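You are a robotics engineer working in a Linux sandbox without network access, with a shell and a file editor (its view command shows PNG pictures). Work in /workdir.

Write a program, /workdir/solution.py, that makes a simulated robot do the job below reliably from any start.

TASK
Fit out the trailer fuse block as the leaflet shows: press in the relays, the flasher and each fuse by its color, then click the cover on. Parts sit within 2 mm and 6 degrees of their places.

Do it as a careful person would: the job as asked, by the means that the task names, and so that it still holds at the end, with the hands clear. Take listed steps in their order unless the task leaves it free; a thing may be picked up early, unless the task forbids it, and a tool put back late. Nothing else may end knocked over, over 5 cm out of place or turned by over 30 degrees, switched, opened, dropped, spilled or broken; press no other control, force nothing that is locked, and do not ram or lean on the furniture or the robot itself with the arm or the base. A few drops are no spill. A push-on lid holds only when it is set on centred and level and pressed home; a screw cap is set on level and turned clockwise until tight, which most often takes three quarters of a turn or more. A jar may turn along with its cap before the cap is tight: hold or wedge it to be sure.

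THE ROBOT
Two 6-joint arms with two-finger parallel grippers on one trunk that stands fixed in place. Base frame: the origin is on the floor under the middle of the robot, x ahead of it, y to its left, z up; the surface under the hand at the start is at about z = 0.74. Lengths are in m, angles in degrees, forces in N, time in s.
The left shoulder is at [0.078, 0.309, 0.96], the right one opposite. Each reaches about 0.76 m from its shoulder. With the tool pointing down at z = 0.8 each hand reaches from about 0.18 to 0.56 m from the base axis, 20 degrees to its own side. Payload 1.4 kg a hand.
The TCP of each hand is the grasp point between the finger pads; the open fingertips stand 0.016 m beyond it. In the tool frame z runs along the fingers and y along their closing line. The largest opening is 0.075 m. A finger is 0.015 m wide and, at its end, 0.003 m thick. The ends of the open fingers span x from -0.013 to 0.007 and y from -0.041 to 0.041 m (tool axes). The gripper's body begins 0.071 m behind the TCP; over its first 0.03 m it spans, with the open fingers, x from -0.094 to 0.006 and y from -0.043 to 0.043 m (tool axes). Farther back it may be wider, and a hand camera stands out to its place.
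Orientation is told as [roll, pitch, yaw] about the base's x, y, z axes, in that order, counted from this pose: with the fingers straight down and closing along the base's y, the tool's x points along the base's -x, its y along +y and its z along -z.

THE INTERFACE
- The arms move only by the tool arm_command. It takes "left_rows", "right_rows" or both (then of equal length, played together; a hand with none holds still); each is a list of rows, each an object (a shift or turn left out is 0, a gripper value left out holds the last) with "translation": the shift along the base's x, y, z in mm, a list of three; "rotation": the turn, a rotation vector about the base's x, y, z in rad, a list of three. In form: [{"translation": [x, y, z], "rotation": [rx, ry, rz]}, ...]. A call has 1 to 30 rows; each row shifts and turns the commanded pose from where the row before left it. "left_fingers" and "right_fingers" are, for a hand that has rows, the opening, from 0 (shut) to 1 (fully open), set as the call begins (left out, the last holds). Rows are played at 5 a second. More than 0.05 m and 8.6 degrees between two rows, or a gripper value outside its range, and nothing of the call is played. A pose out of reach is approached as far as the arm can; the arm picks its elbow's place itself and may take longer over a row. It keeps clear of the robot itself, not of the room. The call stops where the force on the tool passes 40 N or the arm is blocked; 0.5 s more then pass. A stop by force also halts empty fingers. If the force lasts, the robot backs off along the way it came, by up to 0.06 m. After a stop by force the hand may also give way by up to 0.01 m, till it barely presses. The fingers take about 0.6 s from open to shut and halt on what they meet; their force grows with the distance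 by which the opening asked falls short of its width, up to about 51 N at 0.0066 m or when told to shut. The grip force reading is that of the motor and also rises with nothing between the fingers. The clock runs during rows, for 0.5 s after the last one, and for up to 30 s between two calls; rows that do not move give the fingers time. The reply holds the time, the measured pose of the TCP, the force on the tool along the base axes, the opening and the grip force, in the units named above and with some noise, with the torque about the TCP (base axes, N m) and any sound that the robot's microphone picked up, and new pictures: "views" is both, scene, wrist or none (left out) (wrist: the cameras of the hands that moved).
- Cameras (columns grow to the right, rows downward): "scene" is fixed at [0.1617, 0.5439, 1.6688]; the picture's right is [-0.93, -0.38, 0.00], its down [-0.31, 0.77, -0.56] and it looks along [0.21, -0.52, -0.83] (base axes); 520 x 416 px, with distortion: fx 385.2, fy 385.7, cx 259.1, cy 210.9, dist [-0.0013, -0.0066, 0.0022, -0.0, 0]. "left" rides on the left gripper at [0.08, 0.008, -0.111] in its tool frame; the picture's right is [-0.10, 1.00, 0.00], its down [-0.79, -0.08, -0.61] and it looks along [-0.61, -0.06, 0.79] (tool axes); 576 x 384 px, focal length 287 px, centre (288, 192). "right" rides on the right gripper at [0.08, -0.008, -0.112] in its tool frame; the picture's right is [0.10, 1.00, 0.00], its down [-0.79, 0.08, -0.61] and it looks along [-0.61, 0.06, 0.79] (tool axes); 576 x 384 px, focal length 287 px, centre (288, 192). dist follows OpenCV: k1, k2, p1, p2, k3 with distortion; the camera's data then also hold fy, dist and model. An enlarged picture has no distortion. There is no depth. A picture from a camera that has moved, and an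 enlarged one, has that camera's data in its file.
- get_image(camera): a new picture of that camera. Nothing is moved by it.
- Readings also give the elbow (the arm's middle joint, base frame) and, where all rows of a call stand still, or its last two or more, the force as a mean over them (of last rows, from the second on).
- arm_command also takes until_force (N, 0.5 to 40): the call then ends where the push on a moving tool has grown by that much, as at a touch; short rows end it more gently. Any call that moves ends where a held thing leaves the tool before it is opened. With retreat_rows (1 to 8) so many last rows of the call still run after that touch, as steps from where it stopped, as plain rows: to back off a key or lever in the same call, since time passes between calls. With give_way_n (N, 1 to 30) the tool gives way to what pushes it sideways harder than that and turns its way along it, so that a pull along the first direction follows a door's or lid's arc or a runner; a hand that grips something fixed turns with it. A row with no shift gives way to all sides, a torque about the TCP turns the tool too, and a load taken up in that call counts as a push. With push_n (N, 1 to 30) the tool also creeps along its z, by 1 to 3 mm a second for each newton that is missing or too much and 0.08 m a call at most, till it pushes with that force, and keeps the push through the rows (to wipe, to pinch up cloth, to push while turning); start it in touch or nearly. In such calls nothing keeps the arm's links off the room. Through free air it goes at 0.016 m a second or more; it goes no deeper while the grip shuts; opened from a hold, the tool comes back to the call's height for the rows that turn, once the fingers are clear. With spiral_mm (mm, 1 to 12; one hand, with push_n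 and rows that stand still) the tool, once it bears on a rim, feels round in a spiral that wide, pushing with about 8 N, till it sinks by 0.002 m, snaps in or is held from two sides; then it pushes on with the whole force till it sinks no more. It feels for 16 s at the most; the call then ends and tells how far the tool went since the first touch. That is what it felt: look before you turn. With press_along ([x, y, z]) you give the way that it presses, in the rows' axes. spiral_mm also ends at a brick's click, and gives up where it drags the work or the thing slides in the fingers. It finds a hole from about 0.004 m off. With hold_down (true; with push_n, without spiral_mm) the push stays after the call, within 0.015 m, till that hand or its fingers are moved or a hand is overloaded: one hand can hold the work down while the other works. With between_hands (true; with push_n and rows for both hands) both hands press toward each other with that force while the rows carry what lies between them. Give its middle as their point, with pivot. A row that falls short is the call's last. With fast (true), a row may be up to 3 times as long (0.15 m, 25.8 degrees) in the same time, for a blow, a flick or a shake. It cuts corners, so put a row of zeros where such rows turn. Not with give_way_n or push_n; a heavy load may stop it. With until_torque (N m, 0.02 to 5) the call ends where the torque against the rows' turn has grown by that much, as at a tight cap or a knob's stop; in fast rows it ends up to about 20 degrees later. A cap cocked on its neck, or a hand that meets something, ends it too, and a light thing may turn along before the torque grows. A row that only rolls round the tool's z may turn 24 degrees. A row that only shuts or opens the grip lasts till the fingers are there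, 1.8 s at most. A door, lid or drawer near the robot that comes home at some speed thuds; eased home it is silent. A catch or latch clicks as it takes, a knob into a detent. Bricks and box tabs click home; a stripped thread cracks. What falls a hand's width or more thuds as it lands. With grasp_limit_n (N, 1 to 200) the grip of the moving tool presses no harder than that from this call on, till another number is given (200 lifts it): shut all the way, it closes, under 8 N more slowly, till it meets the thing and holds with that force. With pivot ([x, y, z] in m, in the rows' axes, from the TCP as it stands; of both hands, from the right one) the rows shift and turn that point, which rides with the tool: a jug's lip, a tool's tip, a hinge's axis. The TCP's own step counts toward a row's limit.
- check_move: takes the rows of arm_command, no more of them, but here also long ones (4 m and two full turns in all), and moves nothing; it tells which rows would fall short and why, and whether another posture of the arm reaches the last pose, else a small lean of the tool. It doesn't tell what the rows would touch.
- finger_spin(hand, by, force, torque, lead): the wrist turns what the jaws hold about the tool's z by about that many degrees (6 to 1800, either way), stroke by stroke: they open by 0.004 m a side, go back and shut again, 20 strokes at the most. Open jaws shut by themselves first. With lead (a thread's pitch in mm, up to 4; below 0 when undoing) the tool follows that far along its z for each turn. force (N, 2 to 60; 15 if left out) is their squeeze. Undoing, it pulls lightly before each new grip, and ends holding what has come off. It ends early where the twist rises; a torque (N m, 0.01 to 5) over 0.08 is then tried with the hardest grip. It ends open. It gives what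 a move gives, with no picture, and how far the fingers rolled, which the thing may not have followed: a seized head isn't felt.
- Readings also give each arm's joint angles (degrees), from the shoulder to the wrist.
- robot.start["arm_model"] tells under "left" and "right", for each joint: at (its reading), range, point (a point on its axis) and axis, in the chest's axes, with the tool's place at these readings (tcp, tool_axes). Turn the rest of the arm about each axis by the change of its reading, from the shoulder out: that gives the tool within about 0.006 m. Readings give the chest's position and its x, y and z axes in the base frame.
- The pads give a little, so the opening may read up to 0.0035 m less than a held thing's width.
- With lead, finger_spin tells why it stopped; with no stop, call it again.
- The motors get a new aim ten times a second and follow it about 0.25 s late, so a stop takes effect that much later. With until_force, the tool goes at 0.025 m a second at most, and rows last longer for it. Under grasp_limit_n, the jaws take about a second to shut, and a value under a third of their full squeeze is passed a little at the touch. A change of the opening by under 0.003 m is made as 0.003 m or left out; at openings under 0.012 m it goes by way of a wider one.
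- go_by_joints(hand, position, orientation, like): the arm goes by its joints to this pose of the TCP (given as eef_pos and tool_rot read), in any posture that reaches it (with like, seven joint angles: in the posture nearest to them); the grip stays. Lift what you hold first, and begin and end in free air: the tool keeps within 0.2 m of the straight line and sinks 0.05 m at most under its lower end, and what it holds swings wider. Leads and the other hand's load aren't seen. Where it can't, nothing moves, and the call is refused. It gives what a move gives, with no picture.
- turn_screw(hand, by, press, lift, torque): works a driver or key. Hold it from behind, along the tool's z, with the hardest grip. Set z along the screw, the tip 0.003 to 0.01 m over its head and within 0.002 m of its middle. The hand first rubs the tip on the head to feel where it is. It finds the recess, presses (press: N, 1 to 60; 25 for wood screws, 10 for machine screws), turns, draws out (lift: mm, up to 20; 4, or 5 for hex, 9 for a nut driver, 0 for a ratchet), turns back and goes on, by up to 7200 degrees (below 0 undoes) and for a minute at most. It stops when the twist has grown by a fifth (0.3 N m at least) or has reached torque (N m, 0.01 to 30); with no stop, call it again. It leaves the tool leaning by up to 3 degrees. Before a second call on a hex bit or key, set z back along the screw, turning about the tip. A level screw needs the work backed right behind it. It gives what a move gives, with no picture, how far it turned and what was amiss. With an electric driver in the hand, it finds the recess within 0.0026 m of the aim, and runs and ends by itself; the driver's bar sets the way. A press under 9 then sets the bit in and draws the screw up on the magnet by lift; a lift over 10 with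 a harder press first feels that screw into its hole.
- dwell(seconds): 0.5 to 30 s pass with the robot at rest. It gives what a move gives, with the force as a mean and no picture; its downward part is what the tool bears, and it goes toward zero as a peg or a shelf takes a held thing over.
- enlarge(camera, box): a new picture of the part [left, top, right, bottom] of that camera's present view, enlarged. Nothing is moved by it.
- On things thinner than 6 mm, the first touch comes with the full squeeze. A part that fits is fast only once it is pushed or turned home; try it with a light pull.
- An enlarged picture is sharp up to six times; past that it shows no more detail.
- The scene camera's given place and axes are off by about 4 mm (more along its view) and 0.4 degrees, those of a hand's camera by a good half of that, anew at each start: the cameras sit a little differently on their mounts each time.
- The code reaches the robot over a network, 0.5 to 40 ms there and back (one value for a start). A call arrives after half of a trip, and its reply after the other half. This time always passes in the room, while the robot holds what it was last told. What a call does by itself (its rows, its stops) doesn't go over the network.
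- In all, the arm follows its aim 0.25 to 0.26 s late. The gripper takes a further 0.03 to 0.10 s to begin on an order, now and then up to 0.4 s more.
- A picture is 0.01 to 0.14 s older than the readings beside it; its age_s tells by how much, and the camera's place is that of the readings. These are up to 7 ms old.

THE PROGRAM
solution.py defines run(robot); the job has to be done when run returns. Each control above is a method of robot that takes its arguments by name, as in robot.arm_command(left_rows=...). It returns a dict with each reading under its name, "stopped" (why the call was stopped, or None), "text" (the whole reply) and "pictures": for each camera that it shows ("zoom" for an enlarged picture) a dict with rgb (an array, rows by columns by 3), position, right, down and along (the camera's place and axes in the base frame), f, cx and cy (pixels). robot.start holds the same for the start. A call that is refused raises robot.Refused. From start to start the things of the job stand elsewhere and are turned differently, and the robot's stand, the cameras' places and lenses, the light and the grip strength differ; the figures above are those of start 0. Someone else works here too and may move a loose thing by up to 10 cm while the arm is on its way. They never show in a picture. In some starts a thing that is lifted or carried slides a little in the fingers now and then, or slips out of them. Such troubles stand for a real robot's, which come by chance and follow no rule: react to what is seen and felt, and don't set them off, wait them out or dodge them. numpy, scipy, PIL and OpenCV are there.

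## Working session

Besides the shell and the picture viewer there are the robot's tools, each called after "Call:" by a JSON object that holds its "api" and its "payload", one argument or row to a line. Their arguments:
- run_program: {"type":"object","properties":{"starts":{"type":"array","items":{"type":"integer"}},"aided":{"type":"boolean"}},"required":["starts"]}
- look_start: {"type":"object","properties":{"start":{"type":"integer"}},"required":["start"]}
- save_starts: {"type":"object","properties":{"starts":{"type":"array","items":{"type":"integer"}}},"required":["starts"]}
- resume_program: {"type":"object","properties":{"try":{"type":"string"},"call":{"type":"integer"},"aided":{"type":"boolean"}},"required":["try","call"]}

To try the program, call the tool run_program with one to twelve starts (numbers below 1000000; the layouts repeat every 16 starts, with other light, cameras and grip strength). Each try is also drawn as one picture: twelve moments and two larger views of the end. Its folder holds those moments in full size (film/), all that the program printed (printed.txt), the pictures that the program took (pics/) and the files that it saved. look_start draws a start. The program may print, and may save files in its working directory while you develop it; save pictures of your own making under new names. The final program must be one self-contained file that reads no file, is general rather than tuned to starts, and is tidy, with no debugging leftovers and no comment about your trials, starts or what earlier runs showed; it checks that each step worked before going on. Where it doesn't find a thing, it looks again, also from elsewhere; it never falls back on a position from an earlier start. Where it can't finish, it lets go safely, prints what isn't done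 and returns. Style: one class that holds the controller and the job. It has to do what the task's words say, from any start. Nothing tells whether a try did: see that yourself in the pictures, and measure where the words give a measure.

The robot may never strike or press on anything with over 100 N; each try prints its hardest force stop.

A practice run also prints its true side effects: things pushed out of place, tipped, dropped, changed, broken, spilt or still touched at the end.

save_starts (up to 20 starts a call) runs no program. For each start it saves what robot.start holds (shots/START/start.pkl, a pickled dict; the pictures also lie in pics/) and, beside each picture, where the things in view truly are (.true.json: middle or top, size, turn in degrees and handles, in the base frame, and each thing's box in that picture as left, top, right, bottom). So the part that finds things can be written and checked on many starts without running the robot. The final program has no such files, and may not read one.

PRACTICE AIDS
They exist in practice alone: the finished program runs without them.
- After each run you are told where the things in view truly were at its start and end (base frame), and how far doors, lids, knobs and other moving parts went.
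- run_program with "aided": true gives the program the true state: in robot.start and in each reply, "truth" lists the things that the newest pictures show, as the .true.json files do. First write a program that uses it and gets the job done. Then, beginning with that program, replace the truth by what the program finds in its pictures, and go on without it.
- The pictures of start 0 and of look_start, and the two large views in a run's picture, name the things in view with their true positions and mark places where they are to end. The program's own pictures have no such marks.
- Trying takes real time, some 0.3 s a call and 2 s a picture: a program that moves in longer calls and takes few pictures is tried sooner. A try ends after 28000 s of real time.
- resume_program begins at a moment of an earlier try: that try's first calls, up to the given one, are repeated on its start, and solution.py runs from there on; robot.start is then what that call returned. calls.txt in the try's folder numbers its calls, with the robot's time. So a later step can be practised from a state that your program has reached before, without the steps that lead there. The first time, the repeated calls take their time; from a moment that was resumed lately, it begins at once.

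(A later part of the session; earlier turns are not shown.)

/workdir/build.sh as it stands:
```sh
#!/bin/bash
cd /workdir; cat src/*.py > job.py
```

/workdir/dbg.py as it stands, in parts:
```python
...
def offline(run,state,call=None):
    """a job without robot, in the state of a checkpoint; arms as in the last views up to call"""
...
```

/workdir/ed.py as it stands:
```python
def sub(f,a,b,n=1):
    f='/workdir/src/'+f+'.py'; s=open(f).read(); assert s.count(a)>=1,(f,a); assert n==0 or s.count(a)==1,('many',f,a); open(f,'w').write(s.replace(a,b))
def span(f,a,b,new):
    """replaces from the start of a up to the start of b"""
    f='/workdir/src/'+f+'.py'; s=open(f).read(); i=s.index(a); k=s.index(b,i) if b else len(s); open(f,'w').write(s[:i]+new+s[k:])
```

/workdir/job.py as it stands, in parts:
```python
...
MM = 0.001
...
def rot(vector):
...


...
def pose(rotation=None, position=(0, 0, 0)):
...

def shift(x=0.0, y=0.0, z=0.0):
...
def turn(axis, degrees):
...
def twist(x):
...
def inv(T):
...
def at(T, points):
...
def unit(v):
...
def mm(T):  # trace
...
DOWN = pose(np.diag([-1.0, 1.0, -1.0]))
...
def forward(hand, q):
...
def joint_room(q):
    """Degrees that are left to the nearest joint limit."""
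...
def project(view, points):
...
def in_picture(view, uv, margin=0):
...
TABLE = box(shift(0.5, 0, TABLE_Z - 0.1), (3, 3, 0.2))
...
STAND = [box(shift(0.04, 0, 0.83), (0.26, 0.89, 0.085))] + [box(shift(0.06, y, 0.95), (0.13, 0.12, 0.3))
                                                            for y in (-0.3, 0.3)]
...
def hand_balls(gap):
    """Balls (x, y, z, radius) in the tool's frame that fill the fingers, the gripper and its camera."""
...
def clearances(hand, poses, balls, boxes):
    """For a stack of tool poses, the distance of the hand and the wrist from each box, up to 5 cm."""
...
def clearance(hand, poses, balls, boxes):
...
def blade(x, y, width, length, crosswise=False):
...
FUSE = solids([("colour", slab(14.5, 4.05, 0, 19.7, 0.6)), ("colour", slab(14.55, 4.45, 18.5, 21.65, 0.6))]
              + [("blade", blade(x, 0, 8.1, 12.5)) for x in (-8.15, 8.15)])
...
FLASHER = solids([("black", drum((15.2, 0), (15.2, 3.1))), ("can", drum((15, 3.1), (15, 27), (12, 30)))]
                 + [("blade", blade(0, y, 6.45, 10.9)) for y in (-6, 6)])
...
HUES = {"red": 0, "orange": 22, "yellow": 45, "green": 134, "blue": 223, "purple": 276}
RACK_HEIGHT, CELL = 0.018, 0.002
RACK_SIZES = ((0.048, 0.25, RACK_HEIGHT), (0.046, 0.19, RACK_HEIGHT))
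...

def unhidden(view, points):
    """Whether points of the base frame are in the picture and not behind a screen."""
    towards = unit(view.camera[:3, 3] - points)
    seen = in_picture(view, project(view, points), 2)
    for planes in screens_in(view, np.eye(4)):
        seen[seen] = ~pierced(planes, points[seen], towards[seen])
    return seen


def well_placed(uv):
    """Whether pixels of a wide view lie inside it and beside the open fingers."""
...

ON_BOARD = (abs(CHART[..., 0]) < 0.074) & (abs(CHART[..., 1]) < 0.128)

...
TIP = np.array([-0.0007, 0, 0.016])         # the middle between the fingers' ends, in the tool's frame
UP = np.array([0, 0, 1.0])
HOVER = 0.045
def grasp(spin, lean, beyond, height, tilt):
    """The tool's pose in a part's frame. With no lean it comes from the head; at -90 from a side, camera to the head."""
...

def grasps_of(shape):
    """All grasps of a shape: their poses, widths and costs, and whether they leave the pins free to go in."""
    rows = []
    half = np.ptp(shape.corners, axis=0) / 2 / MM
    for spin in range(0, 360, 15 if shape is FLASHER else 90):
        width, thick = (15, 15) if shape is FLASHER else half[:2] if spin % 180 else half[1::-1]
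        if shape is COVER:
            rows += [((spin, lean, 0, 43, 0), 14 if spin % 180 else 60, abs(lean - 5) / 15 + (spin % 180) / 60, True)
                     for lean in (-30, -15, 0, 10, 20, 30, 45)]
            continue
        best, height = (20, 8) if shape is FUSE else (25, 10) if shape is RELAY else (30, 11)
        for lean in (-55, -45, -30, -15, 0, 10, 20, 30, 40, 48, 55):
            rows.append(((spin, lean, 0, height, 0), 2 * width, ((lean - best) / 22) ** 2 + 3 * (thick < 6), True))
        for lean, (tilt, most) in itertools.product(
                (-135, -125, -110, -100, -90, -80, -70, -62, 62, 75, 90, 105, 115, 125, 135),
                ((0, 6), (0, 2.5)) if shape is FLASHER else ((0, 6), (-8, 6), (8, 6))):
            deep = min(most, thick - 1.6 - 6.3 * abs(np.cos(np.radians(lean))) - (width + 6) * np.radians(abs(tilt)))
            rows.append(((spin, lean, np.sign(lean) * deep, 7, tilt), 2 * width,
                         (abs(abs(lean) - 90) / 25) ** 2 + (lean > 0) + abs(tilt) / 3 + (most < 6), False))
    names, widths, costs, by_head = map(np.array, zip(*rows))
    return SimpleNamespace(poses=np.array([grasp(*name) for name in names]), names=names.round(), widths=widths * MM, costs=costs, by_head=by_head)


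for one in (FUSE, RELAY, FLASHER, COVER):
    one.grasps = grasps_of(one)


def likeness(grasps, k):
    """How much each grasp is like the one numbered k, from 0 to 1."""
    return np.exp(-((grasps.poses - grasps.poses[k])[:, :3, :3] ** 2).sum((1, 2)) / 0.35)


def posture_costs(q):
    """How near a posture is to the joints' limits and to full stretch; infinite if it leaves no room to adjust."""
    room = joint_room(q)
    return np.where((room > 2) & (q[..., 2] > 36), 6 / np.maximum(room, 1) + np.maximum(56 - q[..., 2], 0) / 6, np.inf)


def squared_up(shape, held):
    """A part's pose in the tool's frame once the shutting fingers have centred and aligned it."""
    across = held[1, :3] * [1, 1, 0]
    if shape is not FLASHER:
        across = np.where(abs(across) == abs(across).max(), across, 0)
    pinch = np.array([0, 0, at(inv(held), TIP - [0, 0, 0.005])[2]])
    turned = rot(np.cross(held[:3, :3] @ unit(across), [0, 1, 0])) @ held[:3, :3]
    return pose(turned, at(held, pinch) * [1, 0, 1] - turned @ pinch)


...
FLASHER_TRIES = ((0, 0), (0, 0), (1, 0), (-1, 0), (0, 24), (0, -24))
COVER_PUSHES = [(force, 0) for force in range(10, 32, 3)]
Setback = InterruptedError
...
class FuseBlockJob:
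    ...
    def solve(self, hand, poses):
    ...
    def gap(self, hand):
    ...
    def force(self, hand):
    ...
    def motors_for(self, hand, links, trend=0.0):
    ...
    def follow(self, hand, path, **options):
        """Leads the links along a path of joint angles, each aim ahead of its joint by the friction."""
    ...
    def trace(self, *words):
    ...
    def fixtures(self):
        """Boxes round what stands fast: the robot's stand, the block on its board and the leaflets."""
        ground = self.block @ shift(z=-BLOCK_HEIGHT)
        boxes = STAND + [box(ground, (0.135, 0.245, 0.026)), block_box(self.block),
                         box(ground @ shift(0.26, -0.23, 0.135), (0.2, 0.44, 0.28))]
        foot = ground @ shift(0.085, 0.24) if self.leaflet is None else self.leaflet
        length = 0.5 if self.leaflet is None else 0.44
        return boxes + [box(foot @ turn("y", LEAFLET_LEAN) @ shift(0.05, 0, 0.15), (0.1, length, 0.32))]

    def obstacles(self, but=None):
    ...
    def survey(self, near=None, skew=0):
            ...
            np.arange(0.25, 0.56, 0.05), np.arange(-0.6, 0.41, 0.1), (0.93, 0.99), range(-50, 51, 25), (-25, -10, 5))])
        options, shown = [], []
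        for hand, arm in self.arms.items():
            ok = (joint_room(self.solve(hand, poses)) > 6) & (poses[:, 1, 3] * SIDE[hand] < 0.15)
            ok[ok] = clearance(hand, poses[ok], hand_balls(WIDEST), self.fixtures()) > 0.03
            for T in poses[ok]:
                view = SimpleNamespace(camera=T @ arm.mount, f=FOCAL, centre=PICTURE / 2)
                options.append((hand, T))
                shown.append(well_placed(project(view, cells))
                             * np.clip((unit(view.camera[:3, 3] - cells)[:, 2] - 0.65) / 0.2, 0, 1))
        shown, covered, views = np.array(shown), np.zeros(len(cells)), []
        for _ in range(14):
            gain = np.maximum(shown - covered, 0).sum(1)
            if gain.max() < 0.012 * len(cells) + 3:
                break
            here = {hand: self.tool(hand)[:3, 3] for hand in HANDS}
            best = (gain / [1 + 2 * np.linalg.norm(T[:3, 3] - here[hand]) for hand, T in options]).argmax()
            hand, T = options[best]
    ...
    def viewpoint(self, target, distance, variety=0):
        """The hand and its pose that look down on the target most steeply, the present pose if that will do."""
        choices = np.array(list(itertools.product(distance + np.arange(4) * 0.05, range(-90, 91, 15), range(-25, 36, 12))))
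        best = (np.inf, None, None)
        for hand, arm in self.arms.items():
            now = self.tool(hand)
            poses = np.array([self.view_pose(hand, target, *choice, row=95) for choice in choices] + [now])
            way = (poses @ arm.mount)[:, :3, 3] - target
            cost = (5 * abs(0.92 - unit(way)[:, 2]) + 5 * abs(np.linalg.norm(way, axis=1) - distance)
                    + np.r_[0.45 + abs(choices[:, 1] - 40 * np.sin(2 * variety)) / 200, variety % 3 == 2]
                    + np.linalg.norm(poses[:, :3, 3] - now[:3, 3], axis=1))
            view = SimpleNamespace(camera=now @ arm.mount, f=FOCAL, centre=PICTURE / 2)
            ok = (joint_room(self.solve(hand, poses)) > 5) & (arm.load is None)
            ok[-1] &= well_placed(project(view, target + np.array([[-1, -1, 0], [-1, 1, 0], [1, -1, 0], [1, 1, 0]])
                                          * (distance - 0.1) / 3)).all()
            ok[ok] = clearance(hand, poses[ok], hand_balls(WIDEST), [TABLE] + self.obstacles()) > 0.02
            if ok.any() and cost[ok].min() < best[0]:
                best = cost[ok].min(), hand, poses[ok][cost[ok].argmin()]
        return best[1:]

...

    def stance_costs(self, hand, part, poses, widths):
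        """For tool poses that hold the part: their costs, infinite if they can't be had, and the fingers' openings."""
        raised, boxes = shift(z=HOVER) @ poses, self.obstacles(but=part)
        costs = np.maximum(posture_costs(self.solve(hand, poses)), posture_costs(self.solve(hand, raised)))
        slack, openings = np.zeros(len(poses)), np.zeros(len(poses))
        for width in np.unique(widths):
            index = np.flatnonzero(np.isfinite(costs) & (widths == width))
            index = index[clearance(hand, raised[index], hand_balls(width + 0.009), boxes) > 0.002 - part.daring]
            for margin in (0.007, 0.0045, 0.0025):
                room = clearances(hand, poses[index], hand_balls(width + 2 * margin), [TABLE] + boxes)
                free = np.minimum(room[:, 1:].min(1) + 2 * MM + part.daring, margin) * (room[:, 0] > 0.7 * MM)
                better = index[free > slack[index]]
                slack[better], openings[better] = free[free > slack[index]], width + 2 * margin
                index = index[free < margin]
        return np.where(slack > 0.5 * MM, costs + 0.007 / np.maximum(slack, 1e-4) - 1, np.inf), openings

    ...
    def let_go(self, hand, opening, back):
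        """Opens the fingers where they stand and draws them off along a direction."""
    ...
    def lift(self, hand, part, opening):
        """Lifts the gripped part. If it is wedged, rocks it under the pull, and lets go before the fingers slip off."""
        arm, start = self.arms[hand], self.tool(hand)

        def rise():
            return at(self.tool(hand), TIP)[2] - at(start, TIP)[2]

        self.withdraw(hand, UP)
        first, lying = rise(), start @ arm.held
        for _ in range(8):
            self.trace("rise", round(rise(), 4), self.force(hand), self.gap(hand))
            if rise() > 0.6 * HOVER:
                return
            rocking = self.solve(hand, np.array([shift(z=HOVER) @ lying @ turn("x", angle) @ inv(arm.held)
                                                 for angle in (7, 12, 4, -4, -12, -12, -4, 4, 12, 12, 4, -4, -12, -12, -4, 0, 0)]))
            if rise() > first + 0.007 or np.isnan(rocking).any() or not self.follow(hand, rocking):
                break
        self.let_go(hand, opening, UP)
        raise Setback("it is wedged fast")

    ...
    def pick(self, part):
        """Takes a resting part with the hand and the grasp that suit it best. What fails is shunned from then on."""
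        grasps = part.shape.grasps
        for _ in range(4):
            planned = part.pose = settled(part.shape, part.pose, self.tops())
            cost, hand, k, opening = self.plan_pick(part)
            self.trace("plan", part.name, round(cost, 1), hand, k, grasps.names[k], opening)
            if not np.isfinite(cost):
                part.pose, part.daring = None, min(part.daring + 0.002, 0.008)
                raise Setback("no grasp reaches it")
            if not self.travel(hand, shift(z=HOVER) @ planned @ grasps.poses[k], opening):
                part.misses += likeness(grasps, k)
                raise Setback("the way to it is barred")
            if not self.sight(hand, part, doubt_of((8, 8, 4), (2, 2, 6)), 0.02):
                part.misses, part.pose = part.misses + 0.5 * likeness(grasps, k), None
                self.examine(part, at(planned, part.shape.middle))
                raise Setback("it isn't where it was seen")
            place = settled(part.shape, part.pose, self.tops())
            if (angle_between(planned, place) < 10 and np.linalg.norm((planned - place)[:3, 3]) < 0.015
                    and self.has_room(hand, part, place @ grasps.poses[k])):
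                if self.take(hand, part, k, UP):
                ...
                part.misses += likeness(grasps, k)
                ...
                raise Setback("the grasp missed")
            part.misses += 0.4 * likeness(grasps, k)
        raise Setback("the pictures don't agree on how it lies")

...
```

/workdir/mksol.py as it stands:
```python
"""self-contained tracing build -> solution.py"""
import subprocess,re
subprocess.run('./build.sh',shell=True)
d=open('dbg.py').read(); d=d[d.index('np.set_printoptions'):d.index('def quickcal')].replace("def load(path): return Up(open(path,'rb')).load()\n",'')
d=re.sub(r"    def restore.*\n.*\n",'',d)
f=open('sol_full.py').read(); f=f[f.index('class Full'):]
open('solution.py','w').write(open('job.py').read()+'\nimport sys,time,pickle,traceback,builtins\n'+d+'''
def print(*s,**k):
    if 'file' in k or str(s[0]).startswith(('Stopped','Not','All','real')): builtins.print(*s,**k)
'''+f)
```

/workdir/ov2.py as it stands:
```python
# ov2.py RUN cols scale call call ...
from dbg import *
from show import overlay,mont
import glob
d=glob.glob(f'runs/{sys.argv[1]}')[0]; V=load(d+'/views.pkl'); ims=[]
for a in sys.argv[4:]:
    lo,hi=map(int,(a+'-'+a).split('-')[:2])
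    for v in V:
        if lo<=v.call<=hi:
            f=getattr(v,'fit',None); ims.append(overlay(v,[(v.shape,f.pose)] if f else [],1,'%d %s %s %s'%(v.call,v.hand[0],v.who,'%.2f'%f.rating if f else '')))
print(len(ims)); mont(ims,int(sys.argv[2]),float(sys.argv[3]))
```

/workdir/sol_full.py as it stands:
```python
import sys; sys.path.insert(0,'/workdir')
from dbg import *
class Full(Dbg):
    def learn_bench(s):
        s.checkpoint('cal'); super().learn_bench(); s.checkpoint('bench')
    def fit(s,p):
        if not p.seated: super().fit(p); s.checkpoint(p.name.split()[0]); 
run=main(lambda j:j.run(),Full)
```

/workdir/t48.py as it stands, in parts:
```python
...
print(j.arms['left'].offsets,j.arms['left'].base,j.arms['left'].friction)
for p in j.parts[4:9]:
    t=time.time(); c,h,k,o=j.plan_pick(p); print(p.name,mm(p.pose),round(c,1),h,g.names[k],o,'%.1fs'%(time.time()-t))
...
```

```bash
cd /workdir && export OMP_NUM_THREADS=1 && python3 - <<'E'
from ed import *
sub('n_cal','(0.135, 0.245, 0.026)','(0.138, 0.26, 0.026)')
sub('f_bench','< 0.128)','< 0.132)')
sub('g_grasp','''def grasps_of(shape):''','''def endwise(face, flip, lean, blade_x):
    """The tool's pose in a lying fuse's frame for taking it between its head and the end of one blade."""
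    beyond = 2.85 - 6.3 * abs(np.sin(np.radians(lean)))
    return (turn("z", face) @ shift(*np.array([blade_x, beyond, 4.6]) * MM) @ turn("x", 90) @ turn("z", flip) @ DOWN
            @ turn("y", -lean) @ shift(*-TIP) @ shift((1.9 - 0.23 * lean) * MM))


def grasps_of(shape):''')
sub('g_grasp','''    names, widths, costs, by_head = map(np.array, zip(*rows))
    return SimpleNamespace(poses=np.array([grasp(*name) for name in names]), names=names.round(), widths=widths * MM, costs=costs, by_head=by_head)
''','''    names = [row[0] for row in rows]  # trace
    rows = [(grasp(*way), *rest) for way, *rest in rows]
    for way in itertools.product((0, 180), (0, 180), (-40, -28, -15, 0, 15, 28), (-8.15, 8.15)) if shape is FUSE else ():
        rows.append((endwise(*way), 34.15, 5 + (way[2] / 30) ** 2, False))
        names.append((*way, 99))  # trace
    poses, widths, costs, by_head = map(np.array, zip(*rows))
    shape.names = np.round(names)  # trace
    return SimpleNamespace(poses=poses, widths=widths * MM, costs=costs, by_head=by_head)
''')
sub('g_grasp','''    one.grasps = grasps_of(one)
''','''    one.grasps = grasps_of(one)
    one.grasps.names = one.names  # trace
''')
span('g_grasp','    across = held[1, :3]','    turned = rot(','''    closing = held[1, :3]
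    across = unit(closing * [1, 1, 0] if shape is FLASHER else np.where(abs(closing) == abs(closing).max(), closing, 0))
    pinch = at(inv(held), TIP - [0, 0, 0.005])
    pinch -= across * (across @ (pinch - (shape.corners.max(0) + shape.corners.min(0)) / 2))
''')
sub('g_grasp','held[:3, :3] @ unit(across)','held[:3, :3] @ across')
sub('p_plan','''    def stance_costs(''','''    def allowed(self, hand, poses, balls):
        """Whether the robot, which goes by its motors' readings, lets the hand come so near to its stand."""
        far = clearance(hand, poses, balls, STAND) > 0.03
        read = [forward(hand, self.motors_for(hand, q)) for q in self.solve(hand, poses[~far])]
        far[~far] = clearance(hand, np.reshape(read, (-1, 4, 4)), balls, STAND) > 0.008
        return far

    def stance_costs(''')
sub('p_plan','''            for margin in (0.007, 0.0045, 0.0025):
''','''            for stack in (poses, raised):
                index = index[self.allowed(hand, stack[index], hand_balls(width + 0.014))]
            for margin in (0.007, 0.0045, 0.0025):
''')
E
./build.sh; cat > t49.py <<'E'
from dbg import *
g=FUSE.grasps
for k in np.flatnonzero(g.names[:,4]==99)[:24:2]:
    T=g.poses[k]; P=at(T,np.array([(5.1,0,16),(-6.5,0,16),(-85,0,-55),(10,0,-55)])*MM)/MM
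    xs=[a[0]+(b[0]-a[0])*(0-a[1])/(b[1]-a[1]) for a,b in zip(P,np.roll(P,1,0)) if a[1]*b[1]<0]
    print(g.names[k],'lowest',P[:,1].max().round(1),'cut',np.round(xs,1),T[:3,1].round(2),P[0,2].round(1), mm(squared_up(FUSE,inv(T)@twist([.001,.001,.002,.03,.02,.04]))@T))
E
python3 t49.py; sed -i 's/for p in j.parts\[4:9\]:/for p in [p for p in j.parts[4:9] if p.pose is not None]:/; s/^j,V=\(.*\)$/j,V=\1\nfor p in j.parts: p.misses=np.zeros(len(p.shape.grasps.costs))/' t48.py; python3 t48.py | tail -12;  grep -A30 "bench" runs/029_start92/trace.txt | grep "identify" | cut -c1-150
```

```text
[  0.   0. -40.  -8.  99.] lowest -4.6 cut [] [0. 0. 1.] 4.6 [-1.9, 0.0, -0.8, -0.0, 2.3, -0.0]
[  0.   0. -28.  -8.  99.] lowest -1.3 cut [] [0. 0. 1.] 4.6 [-1.9, 0.0, -0.4, -0.0, 2.3, 0.0]
[  0.   0. -15.  -8.  99.] lowest 1.3 cut [-12.7  -5.1] [0. 0. 1.] 4.6 [-1.8, 0.0, 0.0, -0.0, 2.3, 0.0]
[ 0.  0.  0. -8. 99.] lowest 2.8 cut [-16.   -1.1] [0. 0. 1.] 4.6 [-1.6, 0.0, 0.4, -0.0, 2.3, 0.0]
[ 0.  0. 15. -8. 99.] lowest 2.3 cut [-13.1  -3.6] [0. 0. 1.] 4.6 [-1.5, 0.0, 0.8, -0.0, 2.3, 0.0]
[ 0.  0. 28. -8. 99.] lowest 0.5 cut [-9.6 -8.4] [0. 0. 1.] 4.6 [-1.4, 0.0, 1.2, -0.0, 2.3, 0.0]
[  0. 180. -40.  -8.  99.] lowest -4.6 cut [] [-0. -0. -1.] 4.6 [1.2, -0.0, 1.6, 0.0, -2.3, 0.0]
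[  0. 180. -28.  -8.  99.] lowest -1.3 cut [] [-0. -0. -1.] 4.6 [1.4, -0.0, 1.4, 0.0, -2.3, 0.0]
[  0. 180. -15.  -8.  99.] lowest 1.3 cut [ -3.6 -11.2] [-0. -0. -1.] 4.6 [1.5, -0.0, 1.0, 0.0, -2.3, 0.0]
[  0. 180.   0.  -8.  99.] lowest 2.8 cut [ -0.3 -15.2] [-0. -0. -1.] 4.6 [1.6, -0.0, 0.7, 0.0, -2.3, 0.0]
[  0. 180.  15.  -8.  99.] lowest 2.3 cut [ -3.2 -12.7] [-0. -0. -1.] 4.6 [1.8, -0.0, 0.2, 0.0, -2.3, 0.0]
[  0. 180.  28.  -8.  99.] lowest 0.5 cut [-6.7 -7.9] [-0. -0. -1.] 4.6 [1.9, -0.0, -0.2, 0.0, -2.3, 0.0]
[ 0.0005 -0.0027] [-13.2083   5.1865 150.3855  38.9937  74.0386  67.549 ]
[-0.3172 -0.8199 -0.5497  0.02   -2.2302  2.2418] [-0.0036  0.0092 -0.0066] [[0.494  0.4432 0.6633 0.9583 1.0209 1.3297]
 [0.6383 0.3359 0.3603 0.9036 1.0012 0.9728]]
green fuse [198.0, 258.3, 744.5, 89.9, -4.5, -4.5] 20.7 left [180. 180. -28.  -8.  99.] 0.04815 2.7s
   left [([180, 180, -28, -8, 99], 7.5)] 1
   right [] 0
yellow fuse [263.2, 94.5, 757.8, -0.0, -0.0, -1.3] 3.2 right [90. 20.  0.  8.  0.] 0.0431 1.8s
   left [([0, -15, 0, 8, 0], 0.2), ([270, 20, 0, 8, 0], 0.1), ([270, 10, 0, 8, 0], 0.1), ([270, 30, 0, 8, 0], 0.2)] 12
   right [([0, -15, 0, 8, 0], 0.4), ([90, 20, 0, 8, 0], 0.1), ([90, 30, 0, 8, 0], 0.1), ([90, 10, 0, 8, 0], 0.1)] 8
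blue fuse [269.7, 328.2, 744.4, 81.8, -44.5, -44.5] 3.9 left [  90. -100.   -2.    7.    0.] 0.0431 1.9s
   left [([90, -100, -2, 7, 0], 0.1), ([90, -110, -1, 7, 0], 0.2), ([90, -125, 1, 7, 0], 0.3), ([90, -100, 1, 7, -8], 0.1)] 15
   right [] 0
#64 t86.2 identify cover right [ 0.444 -0.491  0.758] (np.float64(0.6), [430.0, -429.1, 750.5, 0.9, 0.0, 173.5])
#67 t89.7 identify red fuse left [ 0.21  -0.051  0.758] (np.float64(0.57), [206.2, -58.9, 741.9, 45.7, 93.4, 94.9])
#70 t93.5 identify green fuse left [0.196 0.247 0.758] (np.float64(0.75), [198.0, 258.3, 739.7, 89.4, -2.9, -6.1])
#73 t96.6 identify yellow fuse left [0.27  0.094 0.758] (np.float64(0.69), [264.1, 94.3, 755.7, -0.8, -4.5, -1.3])
#76 t99.4 identify purple fuse left [0.19  0.069 0.758] None
#79 t102.9 identify blue fuse left [0.258 0.324 0.758] (np.float64(0.57), [269.7, 328.2, 738.4, 79.8, -43.5, -45.1])
#82 t107.9 identify orange fuse left [0.199 0.179 0.758] (np.float64(-0.25), [210.5, 171.8, 754.2, -17.5, -89.7, -22.3])
#85 t111.4 identify left relay right [ 0.146 -0.298  0.758] (np.float64(-0.03), [148.5, -319.5, 750.8, 0.1, 0.0, 180.0])
#88 t114.6 identify left relay left [0.338 0.201 0.758] (np.float64(0.44), [347.2, 186.1, 753.9, 48.6, -107.8, -94.7])
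#90 t114.6 identify right relay right [ 0.146 -0.298  0.758] (np.float64(-0.04), [148.8, -316.1, 750.9, 0.1, 0.0, 179.8])
#93 t120.3 identify right relay left [0.153 0.144 0.758] (np.float64(-0.16), [168.7, 153.8, 751.0, 1.8, 1.0, 29.1])
#96 t124.3 identify right relay left [0.346 0.073 0.758] None
#99 t128.5 identify right relay right [ 0.385 -0.234  0.758] (np.float64(0.07), [379.2, -217.4, 753.3, 81.1, -10.8, -11.9])
#102 t133.6 identify right relay left [0.296 0.067 0.758] (np.float64(-0.08), [309.6, 78.1, 754.1, -127.0, 0.9, 126.6])
#105 t137.6 identify right relay right [ 0.45  -0.445  0.758] (np.float64(0.14), [446.2, -420.9, 752.5, -4.2, -5.3, -8.3])
```

```bash
cd /workdir && export OMP_NUM_THREADS=1 && python3 - <<'E'
from ed import *
span('g_grasp','    beyond = 2.85 - 6.3','def grasps_of','''    T = turn("x", 90) @ turn("z", flip) @ DOWN @ turn("y", -lean)
    middle, *corners = at(T, TIP + np.outer([0.23 * lean - 1.9, -5.8, 5.8], [MM, 0, 0]))
    return turn("z", face) @ shift(blade_x * MM - middle[0], 2.85 * MM - max(y for _, y, _ in corners), 4.6 * MM) @ T


''')
E
./build.sh; python3 t49.py | head -6;  python3 t48.py | tail -9 | head -3; grep "identify" runs/029_start92/trace.txt | cut -c1-150 | sed -n 16,20p; python3 ov2.py 029_start92 4 0.55 75-76 81-82 87-88 107-114
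```

```text
[  0.   0. -40.  -8.  99.] lowest 2.8 cut [-15.6  64.5] [0. 0. 1.] 4.6 [-1.6, 0.0, -0.6, -0.0, 2.3, -0.0]
[  0.   0. -28.  -8.  99.] lowest 2.8 cut [-15.8   0.9] [0. 0. 1.] 4.6 [-1.7, 0.0, -0.3, -0.0, 2.3, 0.0]
[  0.   0. -15.  -8.  99.] lowest 2.8 cut [-18.4  -2.2] [0. 0. 1.] 4.6 [-1.7, 0.0, 0.0, -0.0, 2.3, 0.0]
[ 0.  0.  0. -8. 99.] lowest 2.8 cut [-16.   -1.1] [0. 0. 1.] 4.6 [-1.6, 0.0, 0.4, -0.0, 2.3, 0.0]
[ 0.  0. 15. -8. 99.] lowest 2.8 cut [-13.2  -1.6] [0. 0. 1.] 4.6 [-1.5, 0.0, 0.8, -0.0, 2.3, 0.0]
[ 0.  0. 28. -8. 99.] lowest 2.8 cut [-11.   -3.9] [0. 0. 1.] 4.6 [-1.3, 0.0, 1.1, -0.0, 2.3, 0.0]
green fuse [198.0, 258.3, 744.5, 89.9, -4.5, -4.5] inf right [  0. -55.   0.   8.   0.] 0.0179 1.8s
   left [] 0
   right [] 0
#108 t139.8 identify right relay right [ 0.427 -0.363  0.758] (np.float64(-0.1), [444.7, -342.7, 750.7, 4.1, 0.2, 172.5])
#111 t143.4 identify right relay left [0.329 0.307 0.758] (np.float64(0.69), [319.5, 289.4, 748.6, -87.7, 24.4, -23.6])
#114 t147.9 identify flasher left [ 0.301 -0.007  0.758] (np.float64(0.7), [295.6, -5.1, 754.3, 62.2, 74.6, 60.9])
12
```

View /workdir/v/a.png

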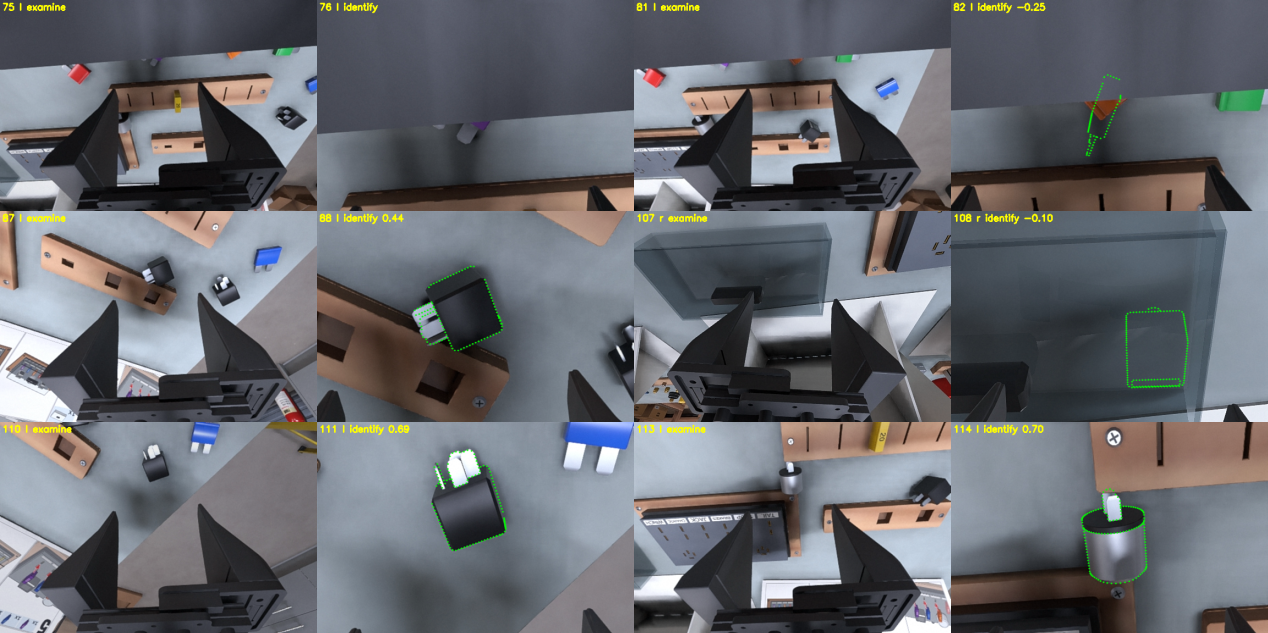

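```bash
cd /workdir && export OMP_NUM_THREADS=1; cat > t50.py <<'E'
from dbg import *
j,V=offline('029_start92','red',437)
p=j.parts[4]; g=FUSE.grasps; hand='left'
P=p.pose@g.poses; boxes=j.obstacles(but=p)
for k in np.flatnonzero(P[:,2,2]<-.45):
    T=P[k]; R=shift(z=HOVER)@T; q=j.solve(hand,np.array([T,R])); b=hand_balls(g.widths[k]+.009)
    if joint_room(q).min()<-10: continue
    c=clearances(hand,np.array([T,R]),b,[TABLE]+boxes)*1000
    N=np.array([forward(hand,j.motors_for(hand,a)) for a in q])
    print(g.names[k].astype(int),'room',joint_room(q).round(),q[0].round(),'stand',c[:,1:4].min(1).round(),(clearance(hand,N,b,STAND)*1000).round(),'table',c[0,0].round(1),'other',c[:,4:].min(1).round(),'cam',(R@j.arms[hand].mount)[:3,3].round(2))
E
python3 t50.py | awk '{gsub(/ +/," ")}1' | cut -c1-200
```

```text
[ 90 -135 2 7 0] room [29. 28.] [-33. 40. 146. 27. 56. 42.] stand [-11. -11.] [-15. -14.] table -17.3 other [ 5. 28.] cam [0.19 0.28 0.93]
[ 90 -135 4 7 -8] room [24. 22.] [-38. 38. 151. 20. 53. 40.] stand [-30. -25.] [-30. -27.] table -17.6 other [13. 36.] cam [0.17 0.28 0.94]
[ 90 -135 4 7 8] room [35. 34.] [-28. 41. 140. 35. 60. 43.] stand [4. 4.] [-1. -2.] table -17.6 other [-3. 25.] cam [0.21 0.28 0.94]
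[ 90 -125 1 7 0] room [23. 23.] [-28. 29. 152. 20. 61. 51.] stand [-12. -12.] [-16. -15.] table 0.9 other [ 7. 40.] cam [0.19 0.26 0.94]
[ 90 -125 4 7 -8] room [16. 17.] [-33. 26. 159. 12. 58. 49.] stand [-32. -23.] [-31. -25.] table 0.2 other [16. 45.] cam [0.17 0.26 0.94]
[ 90 -125 4 7 8] room [29. 29.] [-23. 31. 146. 29. 65. 52.] stand [2. 3.] [-1. -2.] table 0.2 other [ 0. 40.] cam [0.21 0.26 0.94]
[ 90 -110 -1 7 0] room [15. 18.] [-16. 13. 160. 14. 72. 67.] stand [-14. -11.] [-18. -12.] table 1.9 other [19. 40.] cam [0.18 0.22 0.93]
[ 90 -110 2 7 -8] room [ 8. 11.] [-20. 8. 167. 6. 69. 65.] stand [-28. -22.] [-31. -21.] table 2.0 other [24. 45.] cam [0.17 0.22 0.93]
[ 90 -110 2 7 8] room [22. 25.] [-13. 18. 153. 24. 74. 68.] stand [0. 3.] [-3. -0.] table 2.0 other [16. 40.] cam [0.2 0.22 0.94]
[ 90 -100 -2 7 0] room [12. 16.] [ -6. 5. 163. 14. 80. 78.] stand [-16. -10.] [-18. -11.] table 1.8 other [21. 39.] cam [0.18 0.2 0.92]
[ 90 -100 1 7 -8] room [ 4. 10.] [ -8. -2. 171. 6. 78. 77.] stand [-30. -18.] [-32. -17.] table 1.8 other [23. 44.] cam [0.16 0.2 0.92]
[ 90 -100 1 7 8] room [20. 23.] [ -4. 11. 155. 23. 82. 78.] stand [-2. 2.] [-4. -0.] table 1.8 other [19. 39.] cam [0.2 0.2 0.93]
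[ 90 -90 -3 7 0] room [11. 16.] [ 6. 0. 164. 16. 90. 90.] stand [-18. -12.] [-19. -11.] table 1.6 other [20. 37.] cam [0.18 0.17 0.91]
[ 90 -90 0 7 -8] room [ 4. 10.] [ 6. -9. 171. 9. 90. 90.] stand [-32. -17.] [-32. -17.] table 1.6 other [23. 42.] cam [0.16 0.18 0.91]
[ 90 -90 0 7 8] room [19. 23.] [ 6. 7. 156. 25. 90. 90.] stand [-3. 0.] [-5. -1.] table 1.6 other [17. 37.] cam [0.2 0.17 0.91]
[ 90 -80 -2 7 0] room [13. 15.] [ 18. -0. 162. 21. 100. 103.] stand [-20. -13.] [-20. -11.] table 1.9 other [19. 38.] cam [0.18 0.15 0.9 ]
[ 90 -80 1 7 -8] room [ 6. 12.] [ 21. -9. 169. 15. 102. 104.] stand [-33. -18.] [-33. -17.] table 2.0 other [22. 42.] cam [0.16 0.16 0.9 ]
[ 90 -80 1 7 8] room [16. 16.] [ 16. 7. 154. 29. 98. 102.] stand [-5. -1.] [-6. -1.] table 2.0 other [16. 38.] cam [0.2 0.15 0.9 ]
[ 90 -70 -1 7 0] room [3. 3.] [ 30. 4. 158. 27. 108. 115.] stand [-21. -14.] [-21. -13.] table 2.2 other [19. 38.] cam [0.18 0.14 0.88]
[ 90 -70 2 7 -8] room [1. 1.] [ 34. -4. 165. 21. 111. 117.] stand [-35. -19.] [-34. -18.] table 2.4 other [22. 42.] cam [0.16 0.14 0.88]
[ 90 -70 2 7 8] room [4. 4.] [ 26. 10. 151. 34. 106. 114.] stand [-7. -3.] [-8. -2.] table 2.4 other [16. 38.] cam [0.19 0.13 0.88]
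[ 90 -62 0 7 0] room [-7. -7.] [ 38. 9. 154. 33. 113. 125.] stand [-23. -15.] [-22. -15.] table 2.4 other [19. 38.] cam [0.17 0.13 0.86]
[ 90 -62 3 7 -8] room [-9. -9.] [ 43. 3. 160. 28. 117. 127.] stand [-36. -27.] [-35. -28.] table 2.7 other [22. 42.] cam [0.16 0.13 0.86]
[ 90 -62 3 7 8] room [-6. -6.] [ 33. 14. 147. 40. 110. 124.] stand [-9. -4.] [-9. -3.] table 2.7 other [16. 38.] cam [0.19 0.12 0.87]
[270 30 0 8 0] room [29. 23.] [ 63. 61. 115. 59. 118. -18.] stand [-39. -39.] [-38. -38.] table -46.4 other [ 3. 12.] cam [0.2 0.18 0.92]
[270 40 0 8 0] room [38. 30.] [ 61. 51. 123. 50. 116. -24.] stand [-38. -38.] [-37. -36.] table -28.3 other [ 6. 18.] cam [0.2 0.2 0.93]
[270 48 0 8 0] room [45. 36.] [ 59. 43. 130. 43. 113. -29.] stand [-36. -31.] [-36. -30.] table -13.2 other [10. 26.] cam [0.2 0.22 0.93]
[270 55 0 8 0] room [40. 40.] [ 57. 36. 135. 37. 111. -33.] stand [-35. -31.] [-34. -29.] table 0.2 other [15. 36.] cam [0.21 0.24 0.94]
[270 62 0 7 0] room [34. 35.] [ 55. 29. 141. 32. 108. -38.] stand [-29. -30.] [-29. -29.] table 1.9 other [17. 37.] cam [0.21 0.26 0.94]
[270 62 -3 7 -8] room [39. 39.] [ 50. 32. 136. 39. 104. -41.] stand [-16. -16.] [-16. -15.] table 2.2 other [ 8. 38.] cam [0.23 0.26 0.94]
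[270 62 -3 7 8] room [29. 30.] [ 60. 26. 146. 27. 113. -34.] stand [-41. -44.] [-37. -42.] table 2.2 other [22. 42.] cam [0.19 0.26 0.94]
[270 75 1 7 0] room [25. 28.] [ 48. 17. 150. 23. 101. -47.] stand [-29. -22.] [-28. -21.] table 1.8 other [19. 37.] cam [0.21 0.29 0.93]
[270 75 -2 7 -8] room [31. 34.] [ 43. 21. 144. 31. 97. -50.] stand [-15. -15.] [-14. -12.] table 1.9 other [15. 37.] cam [0.23 0.29 0.93]
[270 75 -2 7 8] room [19. 22.] [ 53. 13. 156. 17. 106. -43.] stand [-43. -33.] [-41. -31.] table 1.9 other [22. 42.] cam [0.19 0.3 0.93]
[270 90 3 7 0] room [16. 21.] [ 37. 5. 159. 16. 90. -59.] stand [-27. -17.] [-26. -16.] table 1.6 other [19. 37.] cam [0.21 0.33 0.91]
[270 90 0 7 -8] room [24. 27.] [ 33. 11. 151. 25. 86. -63.] stand [-12. -8.] [-12. -7.] table 1.6 other [16. 37.] cam [0.23 0.33 0.91]
[270 90 0 7 8] room [10. 15.] [ 42. -1. 165. 10. 95. -55.] stand [-40. -26.] [-39. -23.] table 1.6 other [22. 42.] cam [0.2 0.33 0.91]
[270 105 1 7 0] room [12. 17.] [ 20. -2. 163. 15. 75. -75.] stand [-24. -13.] [-24. -11.] table 2.1 other [20. 39.] cam [0.22 0.36 0.89]
[270 105 -2 7 -8] room [20. 24.] [ 18. 5. 155. 24. 74. -79.] stand [-9. -3.] [-10. -3.] table 2.2 other [18. 39.] cam [0.23 0.36 0.89]
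[270 105 -2 7 8] room [ 4. 11.] [ 24. -11. 171. 8. 78. -70.] stand [-34. -19.] [-32. -17.] table 2.2 other [22. 44.] cam [0.2 0.36 0.89]
[270 115 0 7 0] room [11. 16.] [ 8. -1. 164. 16. 65. -88.] stand [-18. -10.] [-18. -9.] table 2.3 other [21. 40.] cam [0.22 0.37 0.87]
[270 115 -3 7 -8] room [19. 24.] [ 8. 6. 156. 26. 65. -91.] stand [-6. -1.] [-7. -1.] table 2.6 other [18. 40.] cam [0.24 0.37 0.87]
[270 115 -3 7 8] room [ 3. 10.] [ 9. -11. 172. 9. 66. -83.] stand [-32. -19.] [-31. -15.] table 2.6 other [23. 45.] cam [0.2 0.38 0.87]
[270 125 -1 7 0] room [13. 16.] [ -4. 4. 162. 21. 56. -102.] stand [-16. -10.] [-17. -9.] table 2.5 other [21. 40.] cam [0.22 0.39 0.85]
[270 125 -4 7 -8] room [13. 13.] [ -2. 11. 154. 30. 57. -105.] stand [-3. 1.] [-6. -1.] table 3.0 other [20. 40.] cam [0.24 0.38 0.85]
[270 125 -4 7 8] room [ 6. 11.] [ -6. -4. 169. 13. 54. -98.] stand [-30. -18.] [-31. -16.] table 3.0 other [24. 45.] cam [0.2 0.39 0.85]
[270 135 -2 7 0] room [0. 0.] [ -15. 14. 157. 28. 49. -118.] stand [-14. -12.] [-16. -12.] table 2.6 other [22. 40.] cam [0.22 0.39 0.82]
[270 135 -4 7 -8] room [-2. -2.] [ -12. 19. 150. 37. 51. -120.] stand [-1. 2.] [-5. -1.] table 3.4 other [21. 40.] cam [0.24 0.39 0.82]
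[270 135 -4 7 8] room [2. 2.] [ -18. 8. 165. 20. 46. -116.] stand [-29. -21.] [-30. -19.] table 3.4 other [24. 45.] cam [0.2 0.39 0.83]
[180 180 -40 -8 99] room [31. 23.] [ 14. 48. 115. 57. 85. 6.] stand [34. 21.] [34. 20.] table -8.5 other [-14. 23.] cam [0.22 0.26 0.94]
[180 180 -40 8 99] room [34. 26.] [ 14. 46. 119. 54. 85. 6.] stand [22. 5.] [20. 3.] table -8.5 other [-16. 19.] cam [0.2 0.26 0.94]
[180 180 -28 -8 99] room [43. 33.] [ 14. 36. 126. 45. 86. 8.] stand [12. 21.] [19. 20.] table 1.7 other [-5. 38.] cam [0.19 0.26 0.94]
[180 180 -28 8 99] room [45. 35.] [ 15. 34. 130. 43. 86. 8.] stand [10. 5.] [16. 4.] table 1.7 other [-5. 40.] cam [0.17 0.27 0.94]
[180 180 -15 -8 99] room [37. 39.] [ 16. 24. 138. 33. 87. 9.] stand [1. 1.] [3. 4.] table 1.7 other [ 5. 43.] cam [0.16 0.27 0.93]
[180 180 -15 8 99] room [33. 35.] [ 16. 22. 142. 31. 87. 10.] stand [-15. -15.] [-14. -13.] table 1.7 other [10. 50.] cam [0.14 0.27 0.93]
[180 180 0 -8 99] room [23. 27.] [ 18. 10. 152. 18. 90. 12.] stand [-34. -34.] [-32. -31.] table 1.6 other [11. 44.] cam [0.13 0.27 0.91]
[180 180 0 8 99] room [20. 24.] [ 19. 8. 155. 17. 90. 13.] stand [-48. -48.] [-46. -46.] table 1.6 other [20. 50.] cam [0.11 0.27 0.91]
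[180 180 15 -8 99] room [10. 15.] [ 21. -3. 165. 3. 94. 15.] stand [-49. -49.] [-47. -47.] table 1.9 other [19. 44.] cam [0.1 0.27 0.89]
[180 180 15 8 99] room [ 6. 12.] [ 23. -7. 169. 4. 94. 17.] stand [-51. -51.] [-49. -49.] table 1.9 other [32. 50.] cam [0.08 0.27 0.89]
[180 180 28 -8 99] room [-2. 5.] [ 26. -13. 177. -10. 99. 18.] stand [-59. -51.] [-64. -49.] table 2.1 other [23. 44.] cam [0.08 0.27 0.86]
[180 180 28 8 99] room [-5. 3.] [ 29. -20. 180. -6. 101. 21.] stand [-59. -59.] [-64. -53.] table 2.1 other [39. 50.] cam [0.07 0.28 0.86]
```

```bash
cd /workdir && export OMP_NUM_THREADS=1 && python3 - <<'E'
from ed import *
sub('g_grasp','(-40, -28, -15, 0, 15, 28)','(-33, -27, -21, -12, 0, 15, 28)')
sub('f_bench','''def unhidden(view, points):
    """Whether points of the base frame are in the picture and not behind a screen."""
    towards = unit(view.camera[:3, 3] - points)
    seen = in_picture(view, project(view, points), 2)
''','''def past_stand(eyes, points):
    """Whether eyes see points of the bench past the upper front edge of the robot's stand."""
    sight, edge = eyes - points, STAND_EDGE - points
    return (eyes[..., 0] > STAND_EDGE[0]) | (sight[..., 0] * edge[..., 2] > sight[..., 2] * edge[..., 0])


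def unhidden(view, points):
    """Whether points of the base frame are in the picture and not behind the stand or a screen."""
    towards = unit(view.camera[:3, 3] - points)
    seen = in_picture(view, project(view, points), 2) & past_stand(view.camera[:3, 3], points)
''')
sub('f_bench','RACK_HEIGHT, CELL =','STAND_EDGE = np.array([0.167, 0, 0.865])\nRACK_HEIGHT, CELL =')
sub('o_search','''                shown.append(well_placed(project(view, cells))
''','''                shown.append((well_placed(project(view, cells)) & past_stand(view.camera[:3, 3], cells))
''')
sub('o_search','''            ok = (joint_room(self.solve(hand, poses)) > 5) & (arm.load is None)
''','''            ok = (joint_room(self.solve(hand, poses)) > 5) & (arm.load is None) & past_stand(target + way, target - 0.03)
''')
span('p_plan','    def allowed(','    def stance_costs','''    def allowed(self, hand, poses, balls, daring):
        """Whether the robot, which goes by its motors' readings, lets the hand come so near to its stand."""
        far = clearance(hand, poses, balls, STAND) > 0.03
        read = [forward(hand, self.motors_for(hand, q)) for q in self.solve(hand, poses[~far])]
        far[~far] = clearance(hand, np.reshape(read, (-1, 4, 4)), balls, STAND) > 0.008 - daring
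        return far

''')
sub('p_plan','''                index = index[self.allowed(hand, stack[index], hand_balls(width + 0.014))]
''','''                index = index[self.allowed(hand, stack[index], hand_balls(width + 0.012), part.daring)]
''')
sub('p_plan','''        slack, openings = np.zeros''','''        costs[~past_stand((poses @ self.arms[hand].mount)[:, :3, 3], poses[:, :3, 3] - 0.012)] = np.inf
        slack, openings = np.zeros''')
span('q_act','        first, lying = rise()','        self.let_go(hand, opening, UP)\n        raise Setback("it is wedged','''        first, lying = rise(), start @ arm.held
        rocking = self.solve(hand, np.array([shift(z=HOVER) @ lying @ turn("x", angle) @ inv(arm.held) for angle in ROCKING]))
        for _ in range(0 if np.isnan(rocking).any() else 8):
            self.trace("rise", round(rise(), 4), self.force(hand), self.gap(hand))
            if rise() > min(0.6 * HOVER, first + 0.007) or not self.follow(hand, rocking):
                break
        if rise() > 0.6 * HOVER:
            return
''')
sub('m_core','COVER_PUSHES = ','ROCKING = (7, 12, 4, -4, -12, -12, -4, 4, 12, 12, 4, -4, -12, -12, -4, 0, 0)     # degrees\nCOVER_PUSHES = ')
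sub('q_act','''                part.misses += likeness(grasps, k)
                raise Setback("the way''','''                shun(part, k)
                raise Setback("the way''')
sub('q_act','''                part.misses += likeness(grasps, k)
                self.withdraw''','''                shun(part, k)
                self.withdraw''')
sub('q_act','''                part.misses, part.pose = part.misses + 0.5 * likeness(grasps, k), None
''','''                shun(part, k, 0.5)
                part.pose = None
''')
sub('q_act','part.misses += 0.4 * likeness(grasps, k)','shun(part, k, 0.3)')
span('g_grasp','def likeness','def posture_costs','''def shun(part, k, weight=1.0):
    """Makes a failed grasp and those like it dearer, the more so the more often they have failed."""
    poses = part.shape.grasps.poses
    likeness = np.exp(-((poses - poses[k])[:, :3, :3] ** 2).sum((1, 2)) / 0.35)
    part.misses += weight * likeness * min(1 + part.misses[k], 5)


''')
E
./build.sh; grep -n likeness src/*.py t*.py | grep -v g_grasp; python3 t48.py | tail -9; cat t27.py
```

```text
green fuse [198.0, 258.3, 744.5, 89.9, -4.5, -4.5] 14.9 left [180. 180. -21.  -8.  99.] 0.04815 2.9s
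   left [([180, 180, -21, -8, 99], 2.3)] 1
   right [] 0
yellow fuse [263.2, 94.5, 757.8, -0.0, -0.0, -1.3] 3.2 right [90. 20.  0.  8.  0.] 0.0431 1.8s
   left [([0, -15, 0, 8, 0], 0.2), ([270, 20, 0, 8, 0], 0.1), ([270, 10, 0, 8, 0], 0.1), ([270, 30, 0, 8, 0], 0.2)] 12
   right [([0, -15, 0, 8, 0], 0.4), ([90, 20, 0, 8, 0], 0.1), ([90, 30, 0, 8, 0], 0.1), ([90, 10, 0, 8, 0], 0.1)] 8
blue fuse [269.7, 328.2, 744.4, 81.8, -44.5, -44.5] 3.9 left [  90. -100.   -2.    7.    0.] 0.0431 2.0s
   left [([90, -100, -2, 7, 0], 0.1), ([90, -110, -1, 7, 0], 0.2), ([90, -125, 1, 7, 0], 0.3), ([90, -100, 1, 7, -8], 0.1)] 16
   right [] 0
from tr import *
import time,sys
def fake(s):
    """a job object with the true layout"""
    d=[d for d in sorted(glob.glob('runs/01[47]_*')) if int(d.split('start')[1])%16==s]
    th=truth_of(s); rob=SimpleNamespace(start=pickle.load(open(f'shots/{s}/start.pkl','rb')))
    j=FuseBlockJob(rob)
    k={0:3,1:1,2:3,3:0,4:1,5:2,6:1,7:1,8:1,9:4,10:1,11:1,12:0,13:2,14:0,15:4}
    B=BL[s]; j.block=shift(*B,.777); j.leaflet=j.block@shift(.14,.24,-.037)
    j.racks=[box(j.block@shift(x,y,-.028),sz) for (x,y),sz in zip(((-.135,.24),(-.015,.266)),RACK_SIZES)]
    for t in th:
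        if 'leaf' in t['name']: continue
        sh=SH.get(t['name'],COVER); p=[p for p in j.parts if p.shape is sh and p.pose is None][0]
        p.all=[shift(*t['centre'][:2],.74)@turn('z',t['yaw']+90)] if sh is COVER else truth_poses(t)
        p.pose=p.all[0]
    return j
BL={8:(.446,-.18),10:(.496,-.18),13:(.496,-.13),11:(.496,-.18)}
for d in glob.glob('runs/01[457]_*/state_end.pkl'):
    S=pickle.load(open(d,'rb')); 
    if S.get('block') is not None: BL[int(d.split('start')[1].split('/')[0])%16]=(round((S['block'][0,3]-.396)/.05)*.05+.396,round((S['block'][1,3]+.08)/.05)*.05-.08)
if __name__=='__main__':

  for s in map(int,sys.argv[1:]):
    j=fake(s); o=[]; t0=time.time()
    for p in j.parts:
        r=[]
        for T in p.all[:2] if p.shape is not RELAY else p.all:
            p.pose=T; c=j.plan_pick(p); r.append('%.0f%s'%(c[0],c[1][0]))
        o.append(p.name[:2]+':'+','.join(r)); p.pose=j.block@p.seat; p.seated=True
    print(s,*o,'%.0fs'%(time.time()-t0),flush=True)
```

```bash
cd /workdir && export OMP_NUM_THREADS=1; rm -rf runs/029_start*/pics; (python3 mock.py 0 12 14  & python3 mock.py 1 12 3; wait); python3 mksol.py; python3 -c "import solution"
```

```text
12 | lef p4l m2 | rig p15l m2 | fla p9l m2 | red p2r | gre pinfr !no grasp reaches it p14l m16 | yel p12l minf s4 p4l m2 | pur pinfr !no grasp reaches it pinfr !no grasp reaches it p15l m18 !the way to the block i !the way to the block i !the way to the block i !the way to the block i !the way to the block i !the way to the block i !the way to the block i !the way to the block i !the way to the block i !the way to the block i !the way to the block i !the way to the block i !the way to the block i !the way to the block i !the way to the block i !the way to the block i !the way to the block i !the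 way to the block i !the way to the block i !the way to the block i ['Not fitted: purple fuse, blue fuse, orange fuse, cover.'] sim 366 real 56
12 | lef p4l m2 | rig p19l minf s4 p4l m2 | fla p6l m2 | red p2r | gre pinfr !no grasp reaches it p14l minf s4 p4l m2 | yel p5l m2 | pur pinfr !no grasp reaches it pinfr !no grasp reaches it p15l minf s4 p4l m2 | blu p10l minf s4 p4l m2 | ora pinfr !no grasp reaches it p14r s4 p4l m2 | cov p1r ['All parts are pressed in and the cover is on.'] sim 568 real 85
3 | lef p7l m2 | rig p4l m2 | fla p6l m3 | red p5l m2 | gre p4l m2 | yel p5l m2 | pur p0r | blu p4l m2 | ora p10r s5 p4l m2 | cov p1r ['All parts are pressed in and the cover is on.'] sim 490 real 42
14 | lef p4l m2 | rig p6l m2 | fla p9r s4 p4l m2 | red p2r | gre p6l m2 | yel p4l m2 | pur p6l m2 | blu p5l m2 | ora p2r | cov p1r ['All parts are pressed in and the cover is on.'] sim 438 real 51
```

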